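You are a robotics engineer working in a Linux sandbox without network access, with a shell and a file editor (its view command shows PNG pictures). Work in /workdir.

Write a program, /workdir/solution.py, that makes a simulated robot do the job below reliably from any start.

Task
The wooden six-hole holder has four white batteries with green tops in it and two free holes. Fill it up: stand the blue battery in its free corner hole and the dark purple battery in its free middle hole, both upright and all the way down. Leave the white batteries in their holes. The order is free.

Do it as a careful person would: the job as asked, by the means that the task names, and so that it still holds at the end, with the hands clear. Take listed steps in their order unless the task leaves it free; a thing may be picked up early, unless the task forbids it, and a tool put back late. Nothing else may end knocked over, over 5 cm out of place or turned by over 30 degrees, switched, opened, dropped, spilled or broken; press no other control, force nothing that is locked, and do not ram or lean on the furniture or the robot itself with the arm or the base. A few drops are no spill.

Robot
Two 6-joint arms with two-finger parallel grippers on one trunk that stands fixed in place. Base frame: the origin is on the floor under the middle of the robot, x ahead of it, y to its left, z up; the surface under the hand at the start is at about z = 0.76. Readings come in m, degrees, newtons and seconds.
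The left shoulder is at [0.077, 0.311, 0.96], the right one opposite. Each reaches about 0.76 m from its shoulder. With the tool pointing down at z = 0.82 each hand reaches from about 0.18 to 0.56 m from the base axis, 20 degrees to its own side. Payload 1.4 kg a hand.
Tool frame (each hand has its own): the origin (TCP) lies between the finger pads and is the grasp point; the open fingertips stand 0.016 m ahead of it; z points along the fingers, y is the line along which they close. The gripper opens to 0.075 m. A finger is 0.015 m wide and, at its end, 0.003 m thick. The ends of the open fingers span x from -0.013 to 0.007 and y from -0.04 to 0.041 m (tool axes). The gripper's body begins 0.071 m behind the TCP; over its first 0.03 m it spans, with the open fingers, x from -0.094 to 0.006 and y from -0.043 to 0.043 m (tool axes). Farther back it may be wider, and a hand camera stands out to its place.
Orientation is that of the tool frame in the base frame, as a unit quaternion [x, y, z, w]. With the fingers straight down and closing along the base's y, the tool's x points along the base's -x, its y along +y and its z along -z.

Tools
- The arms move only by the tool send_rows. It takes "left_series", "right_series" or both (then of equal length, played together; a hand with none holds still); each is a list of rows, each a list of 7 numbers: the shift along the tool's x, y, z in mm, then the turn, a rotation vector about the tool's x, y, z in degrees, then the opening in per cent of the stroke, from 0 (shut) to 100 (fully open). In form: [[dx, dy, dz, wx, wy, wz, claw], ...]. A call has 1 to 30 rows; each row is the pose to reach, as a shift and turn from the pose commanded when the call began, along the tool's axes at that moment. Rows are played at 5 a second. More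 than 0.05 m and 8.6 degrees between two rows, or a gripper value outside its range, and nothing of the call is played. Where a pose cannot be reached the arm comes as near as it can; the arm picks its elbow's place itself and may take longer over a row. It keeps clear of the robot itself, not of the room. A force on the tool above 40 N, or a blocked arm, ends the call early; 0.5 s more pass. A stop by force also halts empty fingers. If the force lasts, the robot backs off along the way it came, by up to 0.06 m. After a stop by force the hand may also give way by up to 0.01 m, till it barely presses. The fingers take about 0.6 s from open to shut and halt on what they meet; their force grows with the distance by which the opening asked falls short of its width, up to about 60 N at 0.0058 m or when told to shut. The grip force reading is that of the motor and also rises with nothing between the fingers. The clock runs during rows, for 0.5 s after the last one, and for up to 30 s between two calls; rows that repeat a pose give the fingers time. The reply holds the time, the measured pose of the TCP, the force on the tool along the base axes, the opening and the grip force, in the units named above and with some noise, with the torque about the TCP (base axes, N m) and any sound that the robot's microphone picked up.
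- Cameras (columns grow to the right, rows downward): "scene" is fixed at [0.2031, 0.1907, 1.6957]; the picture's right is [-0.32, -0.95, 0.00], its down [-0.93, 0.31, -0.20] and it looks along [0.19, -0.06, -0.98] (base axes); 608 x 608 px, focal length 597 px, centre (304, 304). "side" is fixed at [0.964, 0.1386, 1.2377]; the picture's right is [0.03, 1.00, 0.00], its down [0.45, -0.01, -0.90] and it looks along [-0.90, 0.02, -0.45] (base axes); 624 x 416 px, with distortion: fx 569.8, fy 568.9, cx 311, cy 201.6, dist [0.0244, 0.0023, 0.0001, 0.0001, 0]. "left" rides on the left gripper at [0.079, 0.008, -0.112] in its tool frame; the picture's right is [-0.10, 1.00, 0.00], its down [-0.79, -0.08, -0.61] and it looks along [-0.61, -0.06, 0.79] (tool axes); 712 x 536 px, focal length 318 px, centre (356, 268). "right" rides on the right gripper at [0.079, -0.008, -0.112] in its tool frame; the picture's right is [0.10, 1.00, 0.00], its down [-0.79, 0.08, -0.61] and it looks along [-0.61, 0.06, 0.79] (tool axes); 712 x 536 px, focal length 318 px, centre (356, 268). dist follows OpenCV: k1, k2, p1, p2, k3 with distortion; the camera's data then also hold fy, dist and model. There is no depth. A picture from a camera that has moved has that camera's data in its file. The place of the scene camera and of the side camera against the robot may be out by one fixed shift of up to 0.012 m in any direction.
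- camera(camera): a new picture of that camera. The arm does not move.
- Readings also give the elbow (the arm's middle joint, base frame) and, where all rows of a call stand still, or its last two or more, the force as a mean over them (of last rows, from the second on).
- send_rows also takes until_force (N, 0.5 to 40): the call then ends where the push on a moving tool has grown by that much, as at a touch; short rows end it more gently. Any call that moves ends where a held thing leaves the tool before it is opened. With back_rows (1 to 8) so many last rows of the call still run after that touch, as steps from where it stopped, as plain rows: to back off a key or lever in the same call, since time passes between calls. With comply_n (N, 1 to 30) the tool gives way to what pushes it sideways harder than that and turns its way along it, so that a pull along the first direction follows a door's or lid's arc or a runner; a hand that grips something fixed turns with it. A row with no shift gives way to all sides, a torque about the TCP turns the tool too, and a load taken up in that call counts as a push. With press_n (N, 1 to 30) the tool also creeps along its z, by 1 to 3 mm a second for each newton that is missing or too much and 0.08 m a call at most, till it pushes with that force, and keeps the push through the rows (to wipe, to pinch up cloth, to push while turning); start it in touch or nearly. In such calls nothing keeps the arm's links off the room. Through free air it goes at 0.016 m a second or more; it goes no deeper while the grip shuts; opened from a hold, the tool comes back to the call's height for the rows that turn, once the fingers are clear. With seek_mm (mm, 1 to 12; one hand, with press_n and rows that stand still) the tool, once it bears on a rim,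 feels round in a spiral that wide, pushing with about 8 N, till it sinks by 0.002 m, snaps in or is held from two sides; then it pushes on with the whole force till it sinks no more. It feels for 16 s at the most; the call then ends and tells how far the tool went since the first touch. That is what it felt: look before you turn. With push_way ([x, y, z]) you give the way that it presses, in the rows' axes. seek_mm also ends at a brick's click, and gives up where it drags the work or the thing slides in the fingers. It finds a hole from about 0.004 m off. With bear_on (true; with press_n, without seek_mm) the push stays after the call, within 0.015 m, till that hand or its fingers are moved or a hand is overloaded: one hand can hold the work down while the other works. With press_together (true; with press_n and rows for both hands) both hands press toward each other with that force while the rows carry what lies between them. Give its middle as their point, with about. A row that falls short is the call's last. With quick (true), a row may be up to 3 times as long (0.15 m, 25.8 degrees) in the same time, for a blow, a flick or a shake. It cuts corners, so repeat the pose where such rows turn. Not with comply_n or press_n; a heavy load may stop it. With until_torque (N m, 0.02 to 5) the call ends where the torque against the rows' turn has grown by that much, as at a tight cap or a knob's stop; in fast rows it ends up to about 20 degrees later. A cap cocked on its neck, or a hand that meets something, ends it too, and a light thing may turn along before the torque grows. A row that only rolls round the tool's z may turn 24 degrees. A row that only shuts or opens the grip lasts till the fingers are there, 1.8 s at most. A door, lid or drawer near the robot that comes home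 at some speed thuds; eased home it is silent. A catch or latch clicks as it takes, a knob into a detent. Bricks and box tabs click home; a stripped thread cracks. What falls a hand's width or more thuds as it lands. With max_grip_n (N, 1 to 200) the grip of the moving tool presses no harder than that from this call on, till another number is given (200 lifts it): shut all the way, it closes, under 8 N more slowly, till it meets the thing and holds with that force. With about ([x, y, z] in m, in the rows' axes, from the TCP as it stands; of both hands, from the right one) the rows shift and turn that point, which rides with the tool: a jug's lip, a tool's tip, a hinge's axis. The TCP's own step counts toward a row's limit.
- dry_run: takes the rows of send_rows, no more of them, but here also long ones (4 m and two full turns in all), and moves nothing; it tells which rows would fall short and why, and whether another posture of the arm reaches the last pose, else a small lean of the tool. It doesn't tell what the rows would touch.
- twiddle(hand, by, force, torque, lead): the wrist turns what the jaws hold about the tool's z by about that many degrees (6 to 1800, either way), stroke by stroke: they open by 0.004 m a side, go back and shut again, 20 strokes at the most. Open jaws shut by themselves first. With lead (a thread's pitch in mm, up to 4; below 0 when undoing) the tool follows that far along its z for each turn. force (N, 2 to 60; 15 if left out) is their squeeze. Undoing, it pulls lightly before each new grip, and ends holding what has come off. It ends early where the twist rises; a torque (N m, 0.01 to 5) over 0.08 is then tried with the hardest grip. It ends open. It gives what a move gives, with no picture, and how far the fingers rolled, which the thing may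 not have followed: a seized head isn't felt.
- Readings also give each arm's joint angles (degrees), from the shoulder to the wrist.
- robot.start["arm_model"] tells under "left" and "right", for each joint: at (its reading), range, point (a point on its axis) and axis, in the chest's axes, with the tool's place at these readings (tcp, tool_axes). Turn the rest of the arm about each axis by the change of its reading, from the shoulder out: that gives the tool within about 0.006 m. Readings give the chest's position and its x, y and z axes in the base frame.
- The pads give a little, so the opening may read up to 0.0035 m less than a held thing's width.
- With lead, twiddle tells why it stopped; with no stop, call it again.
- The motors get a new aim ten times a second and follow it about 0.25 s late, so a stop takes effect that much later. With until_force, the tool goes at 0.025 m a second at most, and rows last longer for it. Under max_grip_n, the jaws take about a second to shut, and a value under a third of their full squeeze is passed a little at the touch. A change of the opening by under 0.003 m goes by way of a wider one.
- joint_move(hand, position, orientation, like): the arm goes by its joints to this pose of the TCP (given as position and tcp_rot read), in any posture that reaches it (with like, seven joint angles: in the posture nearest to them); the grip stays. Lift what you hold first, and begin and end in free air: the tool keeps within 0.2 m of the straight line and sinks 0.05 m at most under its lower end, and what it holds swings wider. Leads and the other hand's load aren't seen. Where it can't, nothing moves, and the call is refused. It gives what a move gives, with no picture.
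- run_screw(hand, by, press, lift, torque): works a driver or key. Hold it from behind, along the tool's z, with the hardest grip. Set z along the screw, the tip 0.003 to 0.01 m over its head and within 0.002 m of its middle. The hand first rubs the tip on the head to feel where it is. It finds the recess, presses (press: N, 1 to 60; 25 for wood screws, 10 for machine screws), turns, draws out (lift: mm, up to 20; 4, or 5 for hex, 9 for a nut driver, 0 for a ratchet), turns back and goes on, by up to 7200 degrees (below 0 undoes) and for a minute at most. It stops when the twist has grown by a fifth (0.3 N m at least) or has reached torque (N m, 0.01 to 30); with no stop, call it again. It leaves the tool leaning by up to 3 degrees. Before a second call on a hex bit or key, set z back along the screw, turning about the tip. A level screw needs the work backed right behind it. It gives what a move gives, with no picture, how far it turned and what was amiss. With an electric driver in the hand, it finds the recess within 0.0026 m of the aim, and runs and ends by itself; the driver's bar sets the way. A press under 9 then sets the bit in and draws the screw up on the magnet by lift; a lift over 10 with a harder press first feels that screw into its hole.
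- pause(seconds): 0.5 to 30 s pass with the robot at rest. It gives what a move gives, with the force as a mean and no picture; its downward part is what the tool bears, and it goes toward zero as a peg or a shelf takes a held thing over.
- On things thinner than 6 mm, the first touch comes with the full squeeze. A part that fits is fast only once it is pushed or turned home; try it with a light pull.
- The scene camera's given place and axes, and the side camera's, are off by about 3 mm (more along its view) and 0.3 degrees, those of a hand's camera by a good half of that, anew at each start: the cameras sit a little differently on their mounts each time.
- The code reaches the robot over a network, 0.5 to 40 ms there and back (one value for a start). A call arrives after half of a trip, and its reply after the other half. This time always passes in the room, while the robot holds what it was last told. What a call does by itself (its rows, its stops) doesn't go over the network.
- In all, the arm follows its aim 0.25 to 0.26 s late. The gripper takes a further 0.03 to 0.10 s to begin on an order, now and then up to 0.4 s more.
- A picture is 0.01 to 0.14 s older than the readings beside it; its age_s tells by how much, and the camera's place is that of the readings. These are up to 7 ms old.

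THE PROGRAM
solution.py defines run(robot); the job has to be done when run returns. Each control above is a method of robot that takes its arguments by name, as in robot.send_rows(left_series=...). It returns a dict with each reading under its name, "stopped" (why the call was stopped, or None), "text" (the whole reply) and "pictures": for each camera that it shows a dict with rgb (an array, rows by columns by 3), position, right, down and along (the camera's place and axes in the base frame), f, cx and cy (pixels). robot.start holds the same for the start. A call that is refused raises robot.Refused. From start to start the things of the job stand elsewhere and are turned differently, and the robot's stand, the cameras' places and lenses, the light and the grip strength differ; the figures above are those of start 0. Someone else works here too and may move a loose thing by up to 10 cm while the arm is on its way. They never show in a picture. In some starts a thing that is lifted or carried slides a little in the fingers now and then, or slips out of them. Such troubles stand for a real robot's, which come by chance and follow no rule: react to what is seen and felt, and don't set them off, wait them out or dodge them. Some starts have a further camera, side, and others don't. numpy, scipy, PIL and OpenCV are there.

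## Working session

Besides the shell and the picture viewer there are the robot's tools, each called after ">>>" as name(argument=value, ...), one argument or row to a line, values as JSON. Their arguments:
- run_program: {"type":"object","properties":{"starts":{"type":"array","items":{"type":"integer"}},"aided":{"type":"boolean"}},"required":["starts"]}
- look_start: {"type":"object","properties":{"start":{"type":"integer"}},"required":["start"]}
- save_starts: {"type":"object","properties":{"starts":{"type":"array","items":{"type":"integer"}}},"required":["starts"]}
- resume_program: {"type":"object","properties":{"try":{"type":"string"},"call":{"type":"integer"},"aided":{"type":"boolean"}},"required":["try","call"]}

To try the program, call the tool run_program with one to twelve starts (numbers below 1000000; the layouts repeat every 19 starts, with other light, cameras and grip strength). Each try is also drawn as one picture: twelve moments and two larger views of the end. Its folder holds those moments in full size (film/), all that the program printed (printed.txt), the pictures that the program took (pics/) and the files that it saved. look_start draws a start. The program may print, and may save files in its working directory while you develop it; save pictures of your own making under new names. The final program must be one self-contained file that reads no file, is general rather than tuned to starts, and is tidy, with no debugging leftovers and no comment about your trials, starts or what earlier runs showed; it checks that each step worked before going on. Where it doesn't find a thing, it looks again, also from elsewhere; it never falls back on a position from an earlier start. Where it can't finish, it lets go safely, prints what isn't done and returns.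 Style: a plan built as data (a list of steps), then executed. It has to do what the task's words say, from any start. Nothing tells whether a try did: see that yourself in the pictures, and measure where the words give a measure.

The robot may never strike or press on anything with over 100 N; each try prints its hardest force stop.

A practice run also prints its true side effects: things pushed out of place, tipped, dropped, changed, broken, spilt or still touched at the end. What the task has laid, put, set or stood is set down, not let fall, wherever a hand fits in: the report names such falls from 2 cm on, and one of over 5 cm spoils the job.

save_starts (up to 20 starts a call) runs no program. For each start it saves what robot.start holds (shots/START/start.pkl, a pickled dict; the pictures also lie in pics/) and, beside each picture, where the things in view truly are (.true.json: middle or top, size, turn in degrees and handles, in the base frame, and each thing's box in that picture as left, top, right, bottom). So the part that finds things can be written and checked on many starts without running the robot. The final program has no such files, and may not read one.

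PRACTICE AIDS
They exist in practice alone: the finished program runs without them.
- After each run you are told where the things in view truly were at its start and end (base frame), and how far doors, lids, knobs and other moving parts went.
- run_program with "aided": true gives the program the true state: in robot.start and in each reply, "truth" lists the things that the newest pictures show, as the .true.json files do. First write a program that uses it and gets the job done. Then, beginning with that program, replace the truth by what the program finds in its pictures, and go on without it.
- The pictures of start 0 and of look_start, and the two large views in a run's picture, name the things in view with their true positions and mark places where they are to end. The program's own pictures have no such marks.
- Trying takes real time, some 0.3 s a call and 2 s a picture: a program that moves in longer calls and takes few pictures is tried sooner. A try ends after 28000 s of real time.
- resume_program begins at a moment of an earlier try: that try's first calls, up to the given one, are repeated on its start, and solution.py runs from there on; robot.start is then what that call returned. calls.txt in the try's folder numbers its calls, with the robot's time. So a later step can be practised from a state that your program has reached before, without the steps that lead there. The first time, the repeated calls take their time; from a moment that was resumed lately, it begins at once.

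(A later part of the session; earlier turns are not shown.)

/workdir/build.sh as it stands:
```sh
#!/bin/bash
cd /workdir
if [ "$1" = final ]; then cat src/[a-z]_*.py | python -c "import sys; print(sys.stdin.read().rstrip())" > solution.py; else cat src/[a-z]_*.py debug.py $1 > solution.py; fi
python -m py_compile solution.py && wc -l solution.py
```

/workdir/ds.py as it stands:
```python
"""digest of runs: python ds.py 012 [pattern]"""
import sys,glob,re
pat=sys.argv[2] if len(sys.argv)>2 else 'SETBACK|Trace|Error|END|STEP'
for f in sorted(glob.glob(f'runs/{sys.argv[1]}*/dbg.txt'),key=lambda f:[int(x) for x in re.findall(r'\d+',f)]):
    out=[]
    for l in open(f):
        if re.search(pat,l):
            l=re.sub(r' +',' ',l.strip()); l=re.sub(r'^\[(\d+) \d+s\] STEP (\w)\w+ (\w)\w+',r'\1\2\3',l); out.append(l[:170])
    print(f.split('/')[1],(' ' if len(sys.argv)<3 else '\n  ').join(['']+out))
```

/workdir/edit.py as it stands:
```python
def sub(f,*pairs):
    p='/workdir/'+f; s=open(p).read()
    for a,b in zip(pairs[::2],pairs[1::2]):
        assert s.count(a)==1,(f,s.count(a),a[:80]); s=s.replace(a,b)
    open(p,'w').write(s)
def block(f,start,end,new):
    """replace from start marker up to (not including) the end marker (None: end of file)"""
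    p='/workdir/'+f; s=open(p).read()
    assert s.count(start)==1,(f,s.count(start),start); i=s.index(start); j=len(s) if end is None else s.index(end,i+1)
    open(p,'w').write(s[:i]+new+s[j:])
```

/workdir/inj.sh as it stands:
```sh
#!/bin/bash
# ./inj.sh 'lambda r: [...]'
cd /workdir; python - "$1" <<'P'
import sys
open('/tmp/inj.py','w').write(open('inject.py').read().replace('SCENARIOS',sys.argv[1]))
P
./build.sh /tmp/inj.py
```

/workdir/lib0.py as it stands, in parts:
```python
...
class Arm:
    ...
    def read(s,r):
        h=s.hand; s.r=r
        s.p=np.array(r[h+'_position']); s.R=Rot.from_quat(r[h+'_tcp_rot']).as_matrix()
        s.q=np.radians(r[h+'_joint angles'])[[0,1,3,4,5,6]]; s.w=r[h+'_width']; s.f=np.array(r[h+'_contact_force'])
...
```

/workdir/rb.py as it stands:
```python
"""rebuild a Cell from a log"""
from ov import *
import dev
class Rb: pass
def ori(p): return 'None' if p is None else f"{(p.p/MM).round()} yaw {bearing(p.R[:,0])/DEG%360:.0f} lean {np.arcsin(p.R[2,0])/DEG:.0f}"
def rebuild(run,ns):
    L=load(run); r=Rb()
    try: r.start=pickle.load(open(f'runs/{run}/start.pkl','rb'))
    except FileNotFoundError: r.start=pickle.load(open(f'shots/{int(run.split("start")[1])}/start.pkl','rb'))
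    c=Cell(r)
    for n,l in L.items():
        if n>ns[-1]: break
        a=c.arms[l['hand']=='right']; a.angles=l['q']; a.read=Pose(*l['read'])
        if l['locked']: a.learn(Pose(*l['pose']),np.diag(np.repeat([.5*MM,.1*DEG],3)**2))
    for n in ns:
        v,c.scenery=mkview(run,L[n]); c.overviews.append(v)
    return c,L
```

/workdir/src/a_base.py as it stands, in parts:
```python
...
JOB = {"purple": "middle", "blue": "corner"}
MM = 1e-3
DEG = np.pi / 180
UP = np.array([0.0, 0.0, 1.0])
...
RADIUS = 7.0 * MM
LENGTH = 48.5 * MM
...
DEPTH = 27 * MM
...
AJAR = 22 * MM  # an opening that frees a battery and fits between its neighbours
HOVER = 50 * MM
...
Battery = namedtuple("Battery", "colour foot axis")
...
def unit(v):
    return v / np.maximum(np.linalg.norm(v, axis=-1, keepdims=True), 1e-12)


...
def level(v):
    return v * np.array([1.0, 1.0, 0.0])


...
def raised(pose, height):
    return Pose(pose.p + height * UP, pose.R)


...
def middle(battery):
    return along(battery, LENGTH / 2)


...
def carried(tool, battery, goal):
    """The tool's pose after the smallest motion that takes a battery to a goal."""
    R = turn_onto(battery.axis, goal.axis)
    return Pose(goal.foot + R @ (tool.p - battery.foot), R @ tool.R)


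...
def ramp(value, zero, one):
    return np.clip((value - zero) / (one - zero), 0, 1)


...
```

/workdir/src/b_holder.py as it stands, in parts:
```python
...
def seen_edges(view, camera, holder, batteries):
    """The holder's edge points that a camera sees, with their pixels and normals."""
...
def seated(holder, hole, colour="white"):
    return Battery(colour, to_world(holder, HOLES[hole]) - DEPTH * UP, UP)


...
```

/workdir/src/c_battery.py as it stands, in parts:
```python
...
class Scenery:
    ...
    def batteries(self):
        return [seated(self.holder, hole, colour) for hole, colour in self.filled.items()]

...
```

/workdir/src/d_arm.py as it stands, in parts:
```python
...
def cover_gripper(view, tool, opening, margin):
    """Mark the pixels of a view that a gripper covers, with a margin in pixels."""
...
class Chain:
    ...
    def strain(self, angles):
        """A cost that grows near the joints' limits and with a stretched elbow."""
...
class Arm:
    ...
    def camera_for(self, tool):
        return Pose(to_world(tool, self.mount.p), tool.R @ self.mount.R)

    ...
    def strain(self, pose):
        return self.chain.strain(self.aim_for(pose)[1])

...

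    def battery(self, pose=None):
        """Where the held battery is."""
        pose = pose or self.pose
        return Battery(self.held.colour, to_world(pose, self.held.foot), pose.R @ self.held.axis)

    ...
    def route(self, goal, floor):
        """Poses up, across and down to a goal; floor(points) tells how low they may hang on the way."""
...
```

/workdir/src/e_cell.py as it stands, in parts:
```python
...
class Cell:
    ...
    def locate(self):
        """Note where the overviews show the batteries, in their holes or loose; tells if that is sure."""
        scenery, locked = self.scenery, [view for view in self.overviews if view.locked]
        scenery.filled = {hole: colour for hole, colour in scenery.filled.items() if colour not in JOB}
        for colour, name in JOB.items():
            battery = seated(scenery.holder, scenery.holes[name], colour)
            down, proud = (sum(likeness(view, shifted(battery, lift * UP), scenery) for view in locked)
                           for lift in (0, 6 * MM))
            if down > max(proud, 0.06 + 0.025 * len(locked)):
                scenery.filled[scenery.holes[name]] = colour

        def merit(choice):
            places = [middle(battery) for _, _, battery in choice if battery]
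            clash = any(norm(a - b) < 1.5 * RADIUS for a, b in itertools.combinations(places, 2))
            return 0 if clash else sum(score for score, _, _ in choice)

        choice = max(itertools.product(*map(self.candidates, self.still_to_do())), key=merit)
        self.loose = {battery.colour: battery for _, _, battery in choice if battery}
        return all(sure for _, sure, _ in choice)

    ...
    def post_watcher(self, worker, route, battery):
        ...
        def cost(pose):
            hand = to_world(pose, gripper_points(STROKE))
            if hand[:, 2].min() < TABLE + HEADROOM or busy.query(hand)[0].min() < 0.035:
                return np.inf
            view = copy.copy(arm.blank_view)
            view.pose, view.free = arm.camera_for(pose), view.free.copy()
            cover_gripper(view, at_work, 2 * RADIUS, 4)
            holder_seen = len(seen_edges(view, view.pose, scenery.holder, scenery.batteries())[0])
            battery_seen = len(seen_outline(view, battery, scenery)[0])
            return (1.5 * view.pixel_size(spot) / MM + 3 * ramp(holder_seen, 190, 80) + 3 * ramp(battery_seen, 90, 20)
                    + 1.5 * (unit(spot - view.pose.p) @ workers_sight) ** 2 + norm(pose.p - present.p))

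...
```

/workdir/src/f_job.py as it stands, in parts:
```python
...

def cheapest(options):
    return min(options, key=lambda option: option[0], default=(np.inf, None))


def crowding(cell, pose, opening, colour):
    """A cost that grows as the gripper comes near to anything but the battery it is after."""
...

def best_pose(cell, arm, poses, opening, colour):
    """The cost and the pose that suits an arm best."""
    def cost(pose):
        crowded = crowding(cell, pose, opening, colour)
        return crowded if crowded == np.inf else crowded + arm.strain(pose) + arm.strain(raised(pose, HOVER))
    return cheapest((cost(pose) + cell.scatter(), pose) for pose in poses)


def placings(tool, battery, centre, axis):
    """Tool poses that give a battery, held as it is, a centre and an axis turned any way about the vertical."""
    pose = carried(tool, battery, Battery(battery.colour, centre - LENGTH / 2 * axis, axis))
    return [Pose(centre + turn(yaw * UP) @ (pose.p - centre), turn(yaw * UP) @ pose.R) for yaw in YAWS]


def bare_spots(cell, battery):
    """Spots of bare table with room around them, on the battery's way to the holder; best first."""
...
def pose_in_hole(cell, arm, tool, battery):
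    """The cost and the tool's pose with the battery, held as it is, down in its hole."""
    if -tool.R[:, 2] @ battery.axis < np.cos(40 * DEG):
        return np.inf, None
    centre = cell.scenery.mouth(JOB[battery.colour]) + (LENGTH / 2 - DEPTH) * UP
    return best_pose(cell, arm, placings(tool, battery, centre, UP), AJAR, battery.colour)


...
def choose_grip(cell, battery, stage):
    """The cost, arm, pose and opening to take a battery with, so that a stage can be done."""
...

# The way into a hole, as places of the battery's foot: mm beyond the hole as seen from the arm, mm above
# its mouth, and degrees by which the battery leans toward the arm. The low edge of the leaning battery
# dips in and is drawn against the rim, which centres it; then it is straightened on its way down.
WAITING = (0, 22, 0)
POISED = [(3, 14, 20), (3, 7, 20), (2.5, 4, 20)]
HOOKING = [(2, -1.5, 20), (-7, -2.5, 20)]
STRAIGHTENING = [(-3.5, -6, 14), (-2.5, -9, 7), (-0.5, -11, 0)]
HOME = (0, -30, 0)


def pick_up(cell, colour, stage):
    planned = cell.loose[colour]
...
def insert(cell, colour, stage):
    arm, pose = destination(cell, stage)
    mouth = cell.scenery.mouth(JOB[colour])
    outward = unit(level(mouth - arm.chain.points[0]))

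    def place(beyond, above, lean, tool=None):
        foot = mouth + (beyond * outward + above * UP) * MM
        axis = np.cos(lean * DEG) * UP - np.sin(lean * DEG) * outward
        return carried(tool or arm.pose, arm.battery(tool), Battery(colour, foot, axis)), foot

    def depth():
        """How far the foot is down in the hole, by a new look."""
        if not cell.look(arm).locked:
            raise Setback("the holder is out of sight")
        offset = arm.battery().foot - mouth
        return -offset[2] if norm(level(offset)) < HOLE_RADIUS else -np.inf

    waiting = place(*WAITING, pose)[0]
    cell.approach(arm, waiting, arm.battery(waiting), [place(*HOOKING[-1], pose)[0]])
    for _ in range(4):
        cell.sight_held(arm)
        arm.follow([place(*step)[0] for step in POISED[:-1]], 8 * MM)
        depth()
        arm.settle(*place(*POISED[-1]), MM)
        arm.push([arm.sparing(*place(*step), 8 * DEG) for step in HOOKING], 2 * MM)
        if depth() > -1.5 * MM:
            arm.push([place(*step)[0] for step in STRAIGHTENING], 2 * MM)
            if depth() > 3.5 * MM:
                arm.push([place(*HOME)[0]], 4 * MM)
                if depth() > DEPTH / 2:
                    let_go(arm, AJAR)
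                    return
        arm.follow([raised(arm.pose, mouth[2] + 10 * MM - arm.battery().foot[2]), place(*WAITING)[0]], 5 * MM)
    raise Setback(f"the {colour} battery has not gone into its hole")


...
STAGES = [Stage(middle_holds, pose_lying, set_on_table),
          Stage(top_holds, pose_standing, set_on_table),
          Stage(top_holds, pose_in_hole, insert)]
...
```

```bash
cd /workdir; python - <<'E'
from edit import *
sub('src/e_cell.py','''                           for lift in (0, 6 * MM))
            if down > max(proud, 0.06 + 0.025 * len(locked)):''','''                           for lift in (0, 12 * MM))
            if down > max(proud, 0.09):''',
'''            view = copy.copy(arm.blank_view)
            view.pose, view.free = arm.camera_for(pose), view.free.copy()
            cover_gripper(view, at_work, 2 * RADIUS, 4)
''','''            view = arm.foresee(pose, at_work)
''')
sub('src/d_arm.py','''    def battery(self, pose=None):''','''    def foresee(self, pose, at_work):
        """The blank view from a tool pose, past the gripper at work, which may be this one."""
        view = copy.copy(self.blank_view)
        view.pose, view.free = self.camera_for(pose), view.free | (pose is at_work)
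        cover_gripper(view, at_work, 2 * RADIUS, 3)
        return view

    def battery(self, pose=None):''')
WAY='''# The way into a hole, as places of the battery's foot: mm beyond the hole as seen from the arm, mm above
# its mouth, and degrees by which the battery leans toward the arm. The low edge of the leaning battery
# dips in and is drawn against the rim, which centres it; then it is straightened on its way down.
WAITING = (0, 22, 0)
POISED = [(3, 14, 20), (3, 7, 20), (2.5, 4, 20)]
HOOKING = [(2, -1.5, 20), (-7, -2.5, 20)]
STRAIGHTENING = [(-3.5, -6, 14), (-2.5, -9, 7), (-0.5, -11, 0)]
HOME = (0, -30, 0)


'''
sub('src/f_job.py',WAY,'',
'''def cheapest(options):''',WAY+'''def entering(cell, arm, colour, beyond, above, lean):
    """A battery at one of those places."""
    mouth = cell.scenery.mouth(JOB[colour])
    outward = unit(level(mouth - arm.chain.points[0]))
    axis = np.cos(lean * DEG) * UP - np.sin(lean * DEG) * outward
    return Battery(colour, mouth + (beyond * outward + above * UP) * MM, axis)


def cheapest(options):''',
'''def best_pose(cell, arm, poses, opening, colour):
    """The cost and the pose that suits an arm best."""
    def cost(pose):
        crowded = crowding(cell, pose, opening, colour)
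        return crowded if crowded == np.inf else crowded + arm.strain(pose) + arm.strain(raised(pose, HOVER))
''','''def best_pose(cell, arm, poses, opening, colour, extra=lambda pose: 0):
    """The cost and the pose that suits an arm best."""
    def cost(pose):
        crowded = crowding(cell, pose, opening, colour)
        if crowded == np.inf:
            return np.inf
        return crowded + arm.strain(pose) + arm.strain(raised(pose, HOVER)) + extra(pose)

''',
'''    centre = cell.scenery.mouth(JOB[battery.colour]) + (LENGTH / 2 - DEPTH) * UP
    return best_pose(cell, arm, placings(tool, battery, centre, UP), AJAR, battery.colour)
''','''    scenery, colour = cell.scenery, battery.colour
    goal = seated(scenery.holder, scenery.holes[JOB[colour]], colour)

    def blindness(pose):
        edges = []
        for place in (entering(cell, arm, colour, *POISED[-1]), goal):
            there = carried(pose, goal, place)
            view = arm.foresee(there, there)
            edges.append(len(seen_edges(view, view.pose, scenery.holder, [place, *scenery.batteries()])[0]))
        return 4 * ramp(min(edges), 110, 50) ** 2

    return best_pose(cell, arm, placings(tool, battery, middle(goal), UP), AJAR, colour, blindness)
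''',
'''    outward = unit(level(mouth - arm.chain.points[0]))

    def place(beyond, above, lean, tool=None):
        foot = mouth + (beyond * outward + above * UP) * MM
        axis = np.cos(lean * DEG) * UP - np.sin(lean * DEG) * outward
        return carried(tool or arm.pose, arm.battery(tool), Battery(colour, foot, axis)), foot
''','''
    def place(step, tool=None):
        """The tool's pose at a step of the way, and where the battery's foot then is."""
        goal = entering(cell, arm, colour, *step)
        return carried(tool or arm.pose, arm.battery(tool), goal), goal.foot
''',
'if depth() > DEPTH / 2:','if depth() > DEPTH - 4 * MM:')
import re
s=open('src/f_job.py').read()
s=s.replace('place(*WAITING','place(WAITING').replace('place(*HOOKING[-1]','place(HOOKING[-1]').replace('place(*step)','place(step)').replace('place(*POISED[-1])','place(POISED[-1])').replace('place(*HOME)','place(HOME)')
open('src/f_job.py','w').write(s)
E
grep -n "place(" src/f_job.py; cat > t31.py <<'E'
from rb import *
for run in ['016_start7','016_start13','017_start15','017_start16','018_start22']:
    c,L=rebuild(run,[3,4]); c.locate()
    for col in ('purple','blue'):
        b=c.loose[col]
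        if col=='blue':
            c.loose.pop('purple'); c.scenery.filled[1]='purple'; b=c.loose[col]=Battery('blue',bare_spots(c,b)[0],UP)
        t=time.time(); cost,arm,grip,op=choose_grip(c,b,STAGES[-1]); c2,p=pose_in_hole(c,arm,grip,b)
        print(run,col,round(cost,1),arm.hand,ori(grip),round(c2,1),ori(p),'%.1fs'%(time.time()-t), len(arm.route(raised(grip,HOVER),overhead)))
E
python t31.py
```

```text
224:    def place(step, tool=None):
236:    waiting = place(WAITING, pose)[0]
237:    cell.approach(arm, waiting, arm.battery(waiting), [place(HOOKING[-1], pose)[0]])
240:        arm.follow([place(step)[0] for step in POISED[:-1]], 8 * MM)
242:        arm.settle(*place(POISED[-1]), MM)
243:        arm.push([arm.sparing(*place(step), 8 * DEG) for step in HOOKING], 2 * MM)
245:            arm.push([place(step)[0] for step in STRAIGHTENING], 2 * MM)
247:                arm.push([place(HOME)[0]], 4 * MM)
251:        arm.follow([raised(arm.pose, mouth[2] + 10 * MM - arm.battery().foot[2]), place(WAITING)[0]], 5 * MM)
016_start7 purple 0.9 right [ 461. -131.  809.] yaw 210 lean -15 0.3 [380. -67. 812.] yaw 195 lean -15 3.0s 12
016_start7 blue 1.7 left [454.   2. 808.] yaw 150 lean -30 0.7 [379. -97. 812.] yaw 180 lean -30 4.0s 13
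016_start13 purple 0.3 right [ 403. -204.  808.] yaw 195 lean 0 0.3 [384. -89. 812.] yaw 135 lean 0 2.7s 10
016_start13 blue 1.3 right [456. -19. 808.] yaw 210 lean -15 0.5 [ 384. -119.  812.] yaw 135 lean -15 3.8s 13
017_start15 purple 0.3 right [ 402. -128.  809.] yaw 210 lean 0 0.3 [334. -53. 812.] yaw 195 lean -0 3.0s 10
017_start15 blue 0.9 left [404.  18. 808.] yaw 135 lean -15 0.3 [335. -83. 812.] yaw 135 lean -15 3.5s 12
017_start16 purple 0.6 left [454.  35. 809.] yaw 150 lean -15 0.0 [345. -12. 812.] yaw 135 lean -15 2.6s 12
017_start16 blue 0.7 left [423.  54. 808.] yaw 150 lean -15 0.1 [344. -42. 812.] yaw 135 lean -15 2.7s 11
018_start22 purple 0.4 right [ 416. -158.  809.] yaw 195 lean 0 0.3 [330. -56. 812.] yaw 195 lean -0 2.6s 11
018_start22 blue 0.9 left [405.  11. 808.] yaw 135 lean -15 0.3 [329. -86. 812.] yaw 135 lean -15 3.2s 12
```

```bash
cd /workdir; cp -r src bak/src_019; ./inj.sh "lambda r:[('drop','purple','insert',round(r.uniform(.3,.85),2)),('drop','blue',['set_on_table','insert'][r.integers(2)],round(r.uniform(.3,.85),2))]+[('slide',c,s,round(r.uniform(-3,5),1),round(r.uniform(-14,14))) for c,s in [('purple','insert'),('purple','insert'),('blue','set_on_table'),('blue','set_on_table'),('blue','insert'),('blue','insert')]]"
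```

```text
1766 solution.py
```

>>> run_program(
  starts=[20,24,25,26],
  aided=true,
)

```text
start 20: the program ran to its end; ended at 438 s after 259 calls; force stops 0; side effects: none; picture: runs/019_start20/film.png
truly, at the start (base frame, m): zinc carbon battery middle [0.41, 0.075, 0.767], turned -180.0 degrees; wooden battery holder front left hole top [0.338, -0.085, 0.763], turned 90.0 degrees; alkaline battery middle [0.404, -0.121, 0.785], turned -148.0 degrees; wooden battery holder front middle hole top [0.338, -0.055, 0.763], turned 90.0 degrees; square wooden frame middle [0.326, 0.123, 0.761], turned 90.0 degrees; rechargeable battery middle [0.308, -0.025, 0.788], turned 90.0 degrees; rechargeable battery middle [0.338, -0.025, 0.788], turned 90.0 degrees; rechargeable battery middle [0.308, -0.085, 0.788], turned 90.0 degrees; rechargeable battery middle [0.308, -0.055, 0.788], turned 90.0 degrees; wooden battery holder middle [0.323, -0.055, 0.775], turned 90.0 degrees; paper label middle [0.483, -0.226, 0.76], turned 90.0 degrees; first label right end middle [0.483, -0.204, 0.76], turned to -0.0 degrees (shut -150.0, open 150.0); first label left end middle [0.483, -0.248, 0.76], turned to -0.0 degrees (shut -150.0, open 150.0); fourth label left end middle [0.523, 0.106, 0.76], turned to -0.0 degrees (shut -150.0, open 150.0); paper label middle [0.523, 0.128, 0.76], turned 90.0 degrees; fourth label right end middle [0.523, 0.151, 0.76], turned to -0.0 degrees (shut -150.0, open 150.0)
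truly, at the end (base frame, m): zinc carbon battery middle [0.336, -0.085, 0.788], turned -111.0 degrees; wooden battery holder front left hole top [0.336, -0.086, 0.763], turned 89.0 degrees; alkaline battery middle [0.337, -0.056, 0.788], turned 65.0 degrees; wooden battery holder front middle hole top [0.337, -0.056, 0.763], turned 89.0 degrees; rechargeable battery middle [0.306, -0.085, 0.788], turned 89.0 degrees; rechargeable battery middle [0.307, -0.055, 0.788], turned 89.0 degrees; rechargeable battery middle [0.307, -0.025, 0.788], turned 89.0 degrees; square wooden frame middle [0.327, 0.123, 0.761], turned 90.0 degrees; wooden battery holder middle [0.322, -0.055, 0.775], turned 89.0 degrees; rechargeable battery middle [0.337, -0.025, 0.788], turned 89.0 degrees; motor rig second spring contact middle [0.344, 0.372, 0.775], slid to -0.0 (shut 0.0, open 0.004); motor rig first spring contact middle [0.396, 0.342, 0.775], slid to -0.0 (shut 0.0, open 0.004); propeller middle [0.342, 0.44, 0.826], turned to -0.0 degrees (shut 0.0, open 360.0); motor test rig middle [0.36, 0.4, 0.801], turned 90.0 degrees; first label right end middle [0.483, -0.204, 0.76], turned to -0.0 degrees (shut -150.0, open 150.0); paper label middle [0.483, -0.226, 0.76], turned 90.0 degrees
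truly, parts that move: first label right end turns from -150 (shut) to 150 (open) degrees: -0 at the start, -0 to -0 on the way, -0 at the end; first label left end turns from -150 (shut) to 150 (open) degrees: -0 at the start, -0 to -0 on the way, -0 at the end; fourth label left end turns from -150 (shut) to 150 (open) degrees: -0 at the start, -0 to -0 on the way, -0 at the end; fourth label right end turns from -150 (shut) to 150 (open) degrees: -0 at the start, -0 to -0 on the way, -0 at the end; motor rig first spring contact slides from 0 (shut) to 4 (open) mm: -0 at the start, -0 to -0 on the way, -0 at the end; motor rig second spring contact slides from 0 (shut) to 4 (open) mm: -0 at the start, -0 to -0 on the way, -0 at the end; second label left end turns from -150 (shut) to 150 (open) degrees: -0 at the start, -0 to -0 on the way, -0 at the end; propeller turns from 0 (shut) to 360 (open) degrees: -0 at the start, -0 to -0 on the way, -0 at the end
Setback: the purple battery is not in the fingers.
Setback: the blue battery is not in the fingers.
Setback: the blue battery has slid in the fingers.
Setback: there is no way to go on with the blue battery.
Done: the purple battery is down in the middle hole.
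Done: the blue battery is down in the corner hole.

start 24: the program ran to its end; ended at 506 s after 315 calls; force stops 0; side effects: none; picture: runs/019_start24/film.png
truly, at the start (base frame, m): zinc carbon battery middle [0.41, 0.125, 0.767], turned -180.0 degrees; wooden battery holder front left hole top [0.338, -0.035, 0.763], turned 90.0 degrees; alkaline battery middle [0.403, -0.076, 0.785], turned -16.0 degrees; wooden battery holder front middle hole top [0.338, -0.005, 0.763], turned 90.0 degrees; rechargeable battery middle [0.308, -0.035, 0.788], turned 90.0 degrees; rechargeable battery middle [0.308, -0.005, 0.788], turned 90.0 degrees; wooden battery holder middle [0.323, -0.005, 0.775], turned 90.0 degrees; rechargeable battery middle [0.308, 0.025, 0.788], turned 90.0 degrees; square wooden frame middle [0.326, 0.173, 0.761], turned 90.0 degrees; rechargeable battery middle [0.338, 0.025, 0.788], turned 90.0 degrees; first label right end middle [0.483, -0.154, 0.76], turned to -0.0 degrees (shut -150.0, open 150.0); paper label middle [0.483, -0.176, 0.76], turned 90.0 degrees; first label left end middle [0.483, -0.198, 0.76], turned to -0.0 degrees (shut -150.0, open 150.0); second label left end middle [0.526, -0.082, 0.76], turned to -0.0 degrees (shut -150.0, open 150.0); paper label middle [0.526, -0.06, 0.76], turned 90.0 degrees; second label right end middle [0.526, -0.038, 0.76], turned to -0.0 degrees (shut -150.0, open 150.0)
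truly, at the end (base frame, m): zinc carbon battery middle [0.339, -0.034, 0.788], turned 102.0 degrees; wooden battery holder front left hole top [0.338, -0.035, 0.763], turned 90.0 degrees; alkaline battery middle [0.339, -0.005, 0.788], turned -41.0 degrees; wooden battery holder front middle hole top [0.338, -0.005, 0.763], turned 90.0 degrees; rechargeable battery middle [0.308, -0.035, 0.788], turned 90.0 degrees; square wooden frame middle [0.325, 0.162, 0.761], turned 87.0 degrees; rechargeable battery middle [0.308, 0.025, 0.788], turned 90.0 degrees; rechargeable battery middle [0.308, -0.005, 0.788], turned 90.0 degrees; rechargeable battery middle [0.338, 0.025, 0.788], turned 90.0 degrees; wooden battery holder middle [0.323, -0.005, 0.775], turned 90.0 degrees; first label right end middle [0.483, -0.154, 0.76], turned to -0.0 degrees (shut -150.0, open 150.0); paper label middle [0.483, -0.176, 0.76], turned 90.0 degrees; first label left end middle [0.483, -0.198, 0.76], turned to -0.0 degrees (shut -150.0, open 150.0); fourth label left end middle [0.523, 0.156, 0.76], turned to -0.0 degrees (shut -150.0, open 150.0); paper label middle [0.523, 0.178, 0.76], turned 90.0 degrees; second label left end middle [0.526, -0.082, 0.76], turned to -0.0 degrees (shut -150.0, open 150.0)
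truly, parts that move: first label right end turns from -150 (shut) to 150 (open) degrees: -0 at the start, -0 to -0 on the way, -0 at the end; first label left end turns from -150 (shut) to 150 (open) degrees: -0 at the start, -0 to -0 on the way, -0 at the end; second label left end turns from -150 (shut) to 150 (open) degrees: -0 at the start, -0 to -0 on the way, -0 at the end; second label right end turns from -150 (shut) to 150 (open) degrees: -0 at the start, -0 to -0 on the way, -0 at the end; fourth label left end turns from -150 (shut) to 150 (open) degrees: -0 at the start, -0 to -0 on the way, -0 at the end; fourth label right end turns from -150 (shut) to 150 (open) degrees: -0 at the start, -0 to -0 on the way, 0 at the end; motor rig first spring contact slides from 0 (shut) to 4 (open) mm: -0 at the start, -0 to -0 on the way, -0 at the end; third label right end turns from -150 (shut) to 150 (open) degrees: -0 at the start, -0 to -0 on the way, -0 at the end
Setback: the purple battery is not in the fingers.
Setback: the purple battery has slid in the fingers.
Setback: the blue battery is not in the fingers.
Setback: the blue battery is not in the fingers.
Done: the purple battery is down in the middle hole.
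Done: the blue battery is down in the corner hole.

start 25: the program ran to its end; ended at 640 s after 363 calls; force stops 0; side effects: none; picture: runs/019_start25/film.png
truly, at the start (base frame, m): zinc carbon battery middle [0.41, 0.075, 0.767], turned -180.0 degrees; wooden battery holder front left hole top [0.338, -0.085, 0.763], turned 90.0 degrees; alkaline battery middle [0.32, -0.144, 0.785], turned -24.0 degrees; wooden battery holder front middle hole top [0.338, -0.055, 0.763], turned 90.0 degrees; square wooden frame middle [0.326, 0.123, 0.761], turned 90.0 degrees; rechargeable battery middle [0.308, -0.025, 0.788], turned 90.0 degrees; rechargeable battery middle [0.338, -0.025, 0.788], turned 90.0 degrees; paper label middle [0.483, -0.226, 0.76], turned 90.0 degrees; first label left end middle [0.483, -0.248, 0.76], turned to -0.0 degrees (shut -150.0, open 150.0); first label right end middle [0.483, -0.204, 0.76], turned to -0.0 degrees (shut -150.0, open 150.0); rechargeable battery middle [0.308, -0.055, 0.788], turned 90.0 degrees; rechargeable battery middle [0.308, -0.085, 0.788], turned 90.0 degrees; wooden battery holder middle [0.323, -0.055, 0.775], turned 90.0 degrees; second label left end middle [0.526, -0.132, 0.76], turned to -0.0 degrees (shut -150.0, open 150.0); tester button middle [0.539, -0.345, 0.781], slid to -0.0 (shut 0.0, open 0.002); paper label middle [0.526, -0.11, 0.76], turned 90.0 degrees
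truly, at the end (base frame, m): zinc carbon battery middle [0.332, -0.089, 0.788], turned 112.0 degrees; wooden battery holder front left hole top [0.333, -0.089, 0.763], turned 88.0 degrees; alkaline battery middle [0.333, -0.058, 0.788], turned -94.0 degrees; wooden battery holder front middle hole top [0.334, -0.059, 0.763], turned 88.0 degrees; rechargeable battery middle [0.302, -0.088, 0.788], turned 88.0 degrees; square wooden frame middle [0.326, 0.123, 0.761], turned 90.0 degrees; rechargeable battery middle [0.303, -0.058, 0.788], turned 88.0 degrees; wooden battery holder middle [0.319, -0.058, 0.775], turned 88.0 degrees; rechargeable battery middle [0.305, -0.028, 0.788], turned 88.0 degrees; rechargeable battery middle [0.335, -0.028, 0.788], turned 88.0 degrees; first label right end middle [0.483, -0.204, 0.76], turned to -0.0 degrees (shut -150.0, open 150.0); paper label middle [0.483, -0.226, 0.76], turned 90.0 degrees; first label left end middle [0.483, -0.248, 0.76], turned to -0.0 degrees (shut -150.0, open 150.0); fourth label right end middle [0.523, 0.151, 0.76], turned to -0.0 degrees (shut -150.0, open 150.0); paper label middle [0.523, 0.128, 0.76], turned 90.0 degrees; fourth label left end middle [0.523, 0.106, 0.76], turned to -0.0 degrees (shut -150.0, open 150.0)
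truly, parts that move: first label left end turns from -150 (shut) to 150 (open) degrees: -0 at the start, -0 to -0 on the way, -0 at the end; first label right end turns from -150 (shut) to 150 (open) degrees: -0 at the start, -0 to -0 on the way, -0 at the end; second label left end turns from -150 (shut) to 150 (open) degrees: -0 at the start, -0 to -0 on the way, -0 at the end; tester button slides from 0 (shut) to 2 (open) mm: -0 at the start, -0 to -0 on the way, -0 at the end; fourth label left end turns from -150 (shut) to 150 (open) degrees: -0 at the start, -0 to -0 on the way, -0 at the end; fourth label right end turns from -150 (shut) to 150 (open) degrees: -0 at the start, -0 to -0 on the way, -0 at the end; third label right end turns from -150 (shut) to 150 (open) degrees: -0 at the start, -0 to -0 on the way, -0 at the end; motor rig first spring contact slides from 0 (shut) to 4 (open) mm: -0 at the start, -0 to -0 on the way, -0 at the end
Setback: the purple battery is not in the fingers.
Setback: the blue battery is not where it was.
Setback: the blue battery is not in the fingers.
Setback: the blue battery has slid in the fingers.
Setback: the purple battery cannot be put down as it is held.
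Setback: there is no way to go on with the purple battery.
Setback: there is no way to go on with the purple battery.
Setback: there is no way to go on with the purple battery.
Setback: the purple battery cannot be put down as it is held.
Setback: there is no way to go on with the purple battery.
Setback: there is no way to go on with the purple battery.
Setback: there is no way to go on with the purple battery.
Done: the purple battery is down in the middle hole.
Done: the blue battery is down in the corner hole.

start 26: the program ran to its end; ended at 429 s after 220 calls; force stops 0; side effects: none; picture: runs/019_start26/film.png
truly, at the start (base frame, m): zinc carbon battery middle [0.46, 0.075, 0.767], turned -180.0 degrees; wooden battery holder front left hole top [0.388, -0.085, 0.763], turned 90.0 degrees; alkaline battery middle [0.47, -0.118, 0.785], turned 10.0 degrees; wooden battery holder front middle hole top [0.388, -0.055, 0.763], turned 90.0 degrees; propeller middle [0.392, 0.44, 0.826], turned to -0.0 degrees (shut 0.0, open 360.0); motor rig second spring contact middle [0.394, 0.372, 0.775], slid to -0.0 (shut 0.0, open 0.004); motor test rig middle [0.41, 0.4, 0.801], turned 90.0 degrees; motor switch middle [0.445, 0.433, 0.795], turned to -0.0 degrees (shut 0.0, open 34.0); rechargeable battery middle [0.358, -0.085, 0.788], turned 90.0 degrees; wooden panel middle [0.28, 0.59, 0.763], turned 93.0 degrees; rechargeable battery middle [0.358, -0.055, 0.788], turned 90.0 degrees; wooden battery holder middle [0.373, -0.055, 0.775], turned 90.0 degrees; rechargeable battery middle [0.358, -0.025, 0.788], turned 90.0 degrees; rechargeable battery middle [0.388, -0.025, 0.788], turned 90.0 degrees; first label right end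 middle [0.533, -0.204, 0.76], turned to -0.0 degrees (shut -150.0, open 150.0); paper label middle [0.533, -0.226, 0.76], turned 90.0 degrees
truly, at the end (base frame, m): zinc carbon battery middle [0.387, -0.086, 0.788], turned -138.0 degrees; wooden battery holder front left hole top [0.386, -0.086, 0.763], turned 89.0 degrees; alkaline battery middle [0.386, -0.057, 0.788], turned 33.0 degrees; wooden battery holder front middle hole top [0.387, -0.056, 0.763], turned 89.0 degrees; rechargeable battery middle [0.356, -0.086, 0.788], turned 89.0 degrees; rechargeable battery middle [0.357, -0.056, 0.788], turned 89.0 degrees; square wooden frame middle [0.376, 0.123, 0.761], turned 90.0 degrees; rechargeable battery middle [0.357, -0.026, 0.788], turned 89.0 degrees; wooden battery holder middle [0.372, -0.056, 0.775], turned 89.0 degrees; rechargeable battery middle [0.387, -0.026, 0.788], turned 89.0 degrees; motor rig second spring contact middle [0.394, 0.372, 0.775], slid to -0.0 (shut 0.0, open 0.004); propeller middle [0.392, 0.44, 0.826], turned to -0.0 degrees (shut 0.0, open 360.0); motor test rig middle [0.41, 0.4, 0.801], turned 90.0 degrees; first label right end middle [0.533, -0.204, 0.76], turned to -0.0 degrees (shut -150.0, open 150.0); paper label middle [0.533, -0.226, 0.76], turned 90.0 degrees; first label left end middle [0.533, -0.248, 0.76], turned to -0.0 degrees (shut -150.0, open 150.0)
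truly, parts that move: propeller turns from 0 (shut) to 360 (open) degrees: -0 at the start, -0 to -0 on the way, -0 at the end; motor rig second spring contact slides from 0 (shut) to 4 (open) mm: -0 at the start, -0 to -0 on the way, -0 at the end; motor switch turns from 0 (shut) to 34 (open) degrees: -0 at the start, -0 to -0 on the way, -0 at the end; first label right end turns from -150 (shut) to 150 (open) degrees: -0 at the start, -0 to -0 on the way, -0 at the end; first label left end turns from -150 (shut) to 150 (open) degrees: -0 at the start, -0 to -0 on the way, -0 at the end; fourth label left end turns from -150 (shut) to 150 (open) degrees: -0 at the start, -0 to -0 on the way, -0 at the end; fourth label right end turns from -150 (shut) to 150 (open) degrees: -0 at the start, -0 to -0 on the way, -0 at the end; third label right end turns from -150 (shut) to 150 (open) degrees: -0 at the start, -0 to -0 on the way, -0 at the end
Setback: the purple battery is not in the fingers.
Setback: the blue battery is not in the fingers.
Setback: the purple battery is not where it was.
Setback: the blue battery has not come to rest on the table.
Done: the purple battery is down in the middle hole.
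Done: the blue battery is down in the corner hole.
```

```bash
cd /workdir; cat > dg.sh <<'E'
#!/bin/bash
cd /workdir; python ds.py $1 'INJECT \(|SETBACK|Trace|Error|STEP|END' | sed "s/^  //; s/\[\([0-9]*\) [0-9]*s\]/\1/; s/INJECT//; s/SETBACK the/!/; s/ battery//; s/'//g; s/, /,/g; s/(stopped in.*//" | cut -c1-90 | tr '\n' ' ' | sed 's/ \(0[0-9][0-9]_start\)/\n\1/g'; echo
E
chmod +x dg.sh; ./dg.sh 019
```

```text
019_start20  4pp 18  (slide,purple,insert,-3.0,13) 20ip 21  (drop,purple,insert,0.52) 22 ! purple is not in the fingers 27pb 43  (slide,blue,set_on_table,4.7,-3) 45sb 46  (drop,blue,set_on_table,0.73) 47 ! blue is not in the fingers 52pb 64  (slide,blue,set_on_table,2.0,-8) 66sb 71 ! blue has slid in the fingers 77 !re is no way to go on with the blue 78 STEP put_aside 91pb 107sb 124pb 137  (slide,blue,insert,3.0,1) 139ib 163pp 176lp 192pp 206sp 223pp 235  (slide,purple,insert,-2.3,-2) 237ip 259 END cpu 69.832213844
019_start24  4pp 18  (slide,purple,insert,1.7,12) 20ip 22  (drop,purple,insert,0.51) 23 ! purple is not in the fingers 28pp 41sp 57pp 71  (slide,purple,insert,-2.9,5) 73ip 77 ! purple has slid in the fingers 83sp 99pp 113ip 134pb 146  (slide,blue,set_on_table,-1.4,3) 148sb 151 ! blue is not in the fingers 156pb 170  (slide,blue,set_on_table,0.4,11) 172sb 192pb 205  (slide,blue,insert,-0.4,9) 207ib 208  (drop,blue,insert,0.35) 209 ! blue is not in the fingers 218pb 232lb 249pb 262sb 279pb 291  (slide,blue,insert,4.1,-2) 293ib 315 END cpu 74.091603226
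019_start25  4pp 17  (slide,purple,insert,-1.4,12) 19ip 20  (drop,purple,insert,0.68) 21 ! purple is not in the fingers 26pb 31 ! blue is not where it was 36pb 50  (slide,blue,set_on_table,4.1,9) 52sb 53  (drop,blue,set_on_table,0.56) 54 ! blue is not in the fingers 63pb 82  (slide,blue,set_on_table,4.1,8) 84sb 101pb 114  (slide,blue,insert,1.2,11) 116ib 121 ! blue has slid in the fingers 122 STEP put_aside 136pb 147  (slide,blue,insert,-0.3,-4) 149ib 171pp 185lp 185 ! purple cannot be put down as it is held 191 !re is no way to go on with the purple 197 !re is no way to go on with the purple 203 !re is no way to go on with the purple 204 STEP put_aside 217pp 230lp 230 ! purple cannot be put down as it is held 236 !re is no way to go on with the purple 242 !re is no way to go on with the purple 248 !re is no way to go on with the purple 249 STEP put_aside 266pp 279lp 295pp 309sp 326pp 338  (slide,purple,insert,0.4,-6) 340ip 363 END cpu 141.424458636
019_start26  8pp 20  (slide,purple,insert,-0.9,-13) 22ip 24  (drop,purple,insert,0.61) 25 ! purple is not in the fingers 30pb 42  (slide,blue,set_on_table,-2.8,-7) 44sb 45  (drop,blue,set_on_table,0.44) 46 ! blue is not in the fingers 51pp 55 ! purple is not where it was 63pb 75  (slide,blue,set_on_table,-1.8,-9) 77sb 97 ! blue has not come to rest on the table 98 STEP put_aside 99 ! left arm was halted  111pb 124  (slide,blue,insert,-0.3,7) 126ib 150pp 165sp 182pp 194  (slide,purple,insert,1.2,8) 196ip 220 END cpu 86.959686419 
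```

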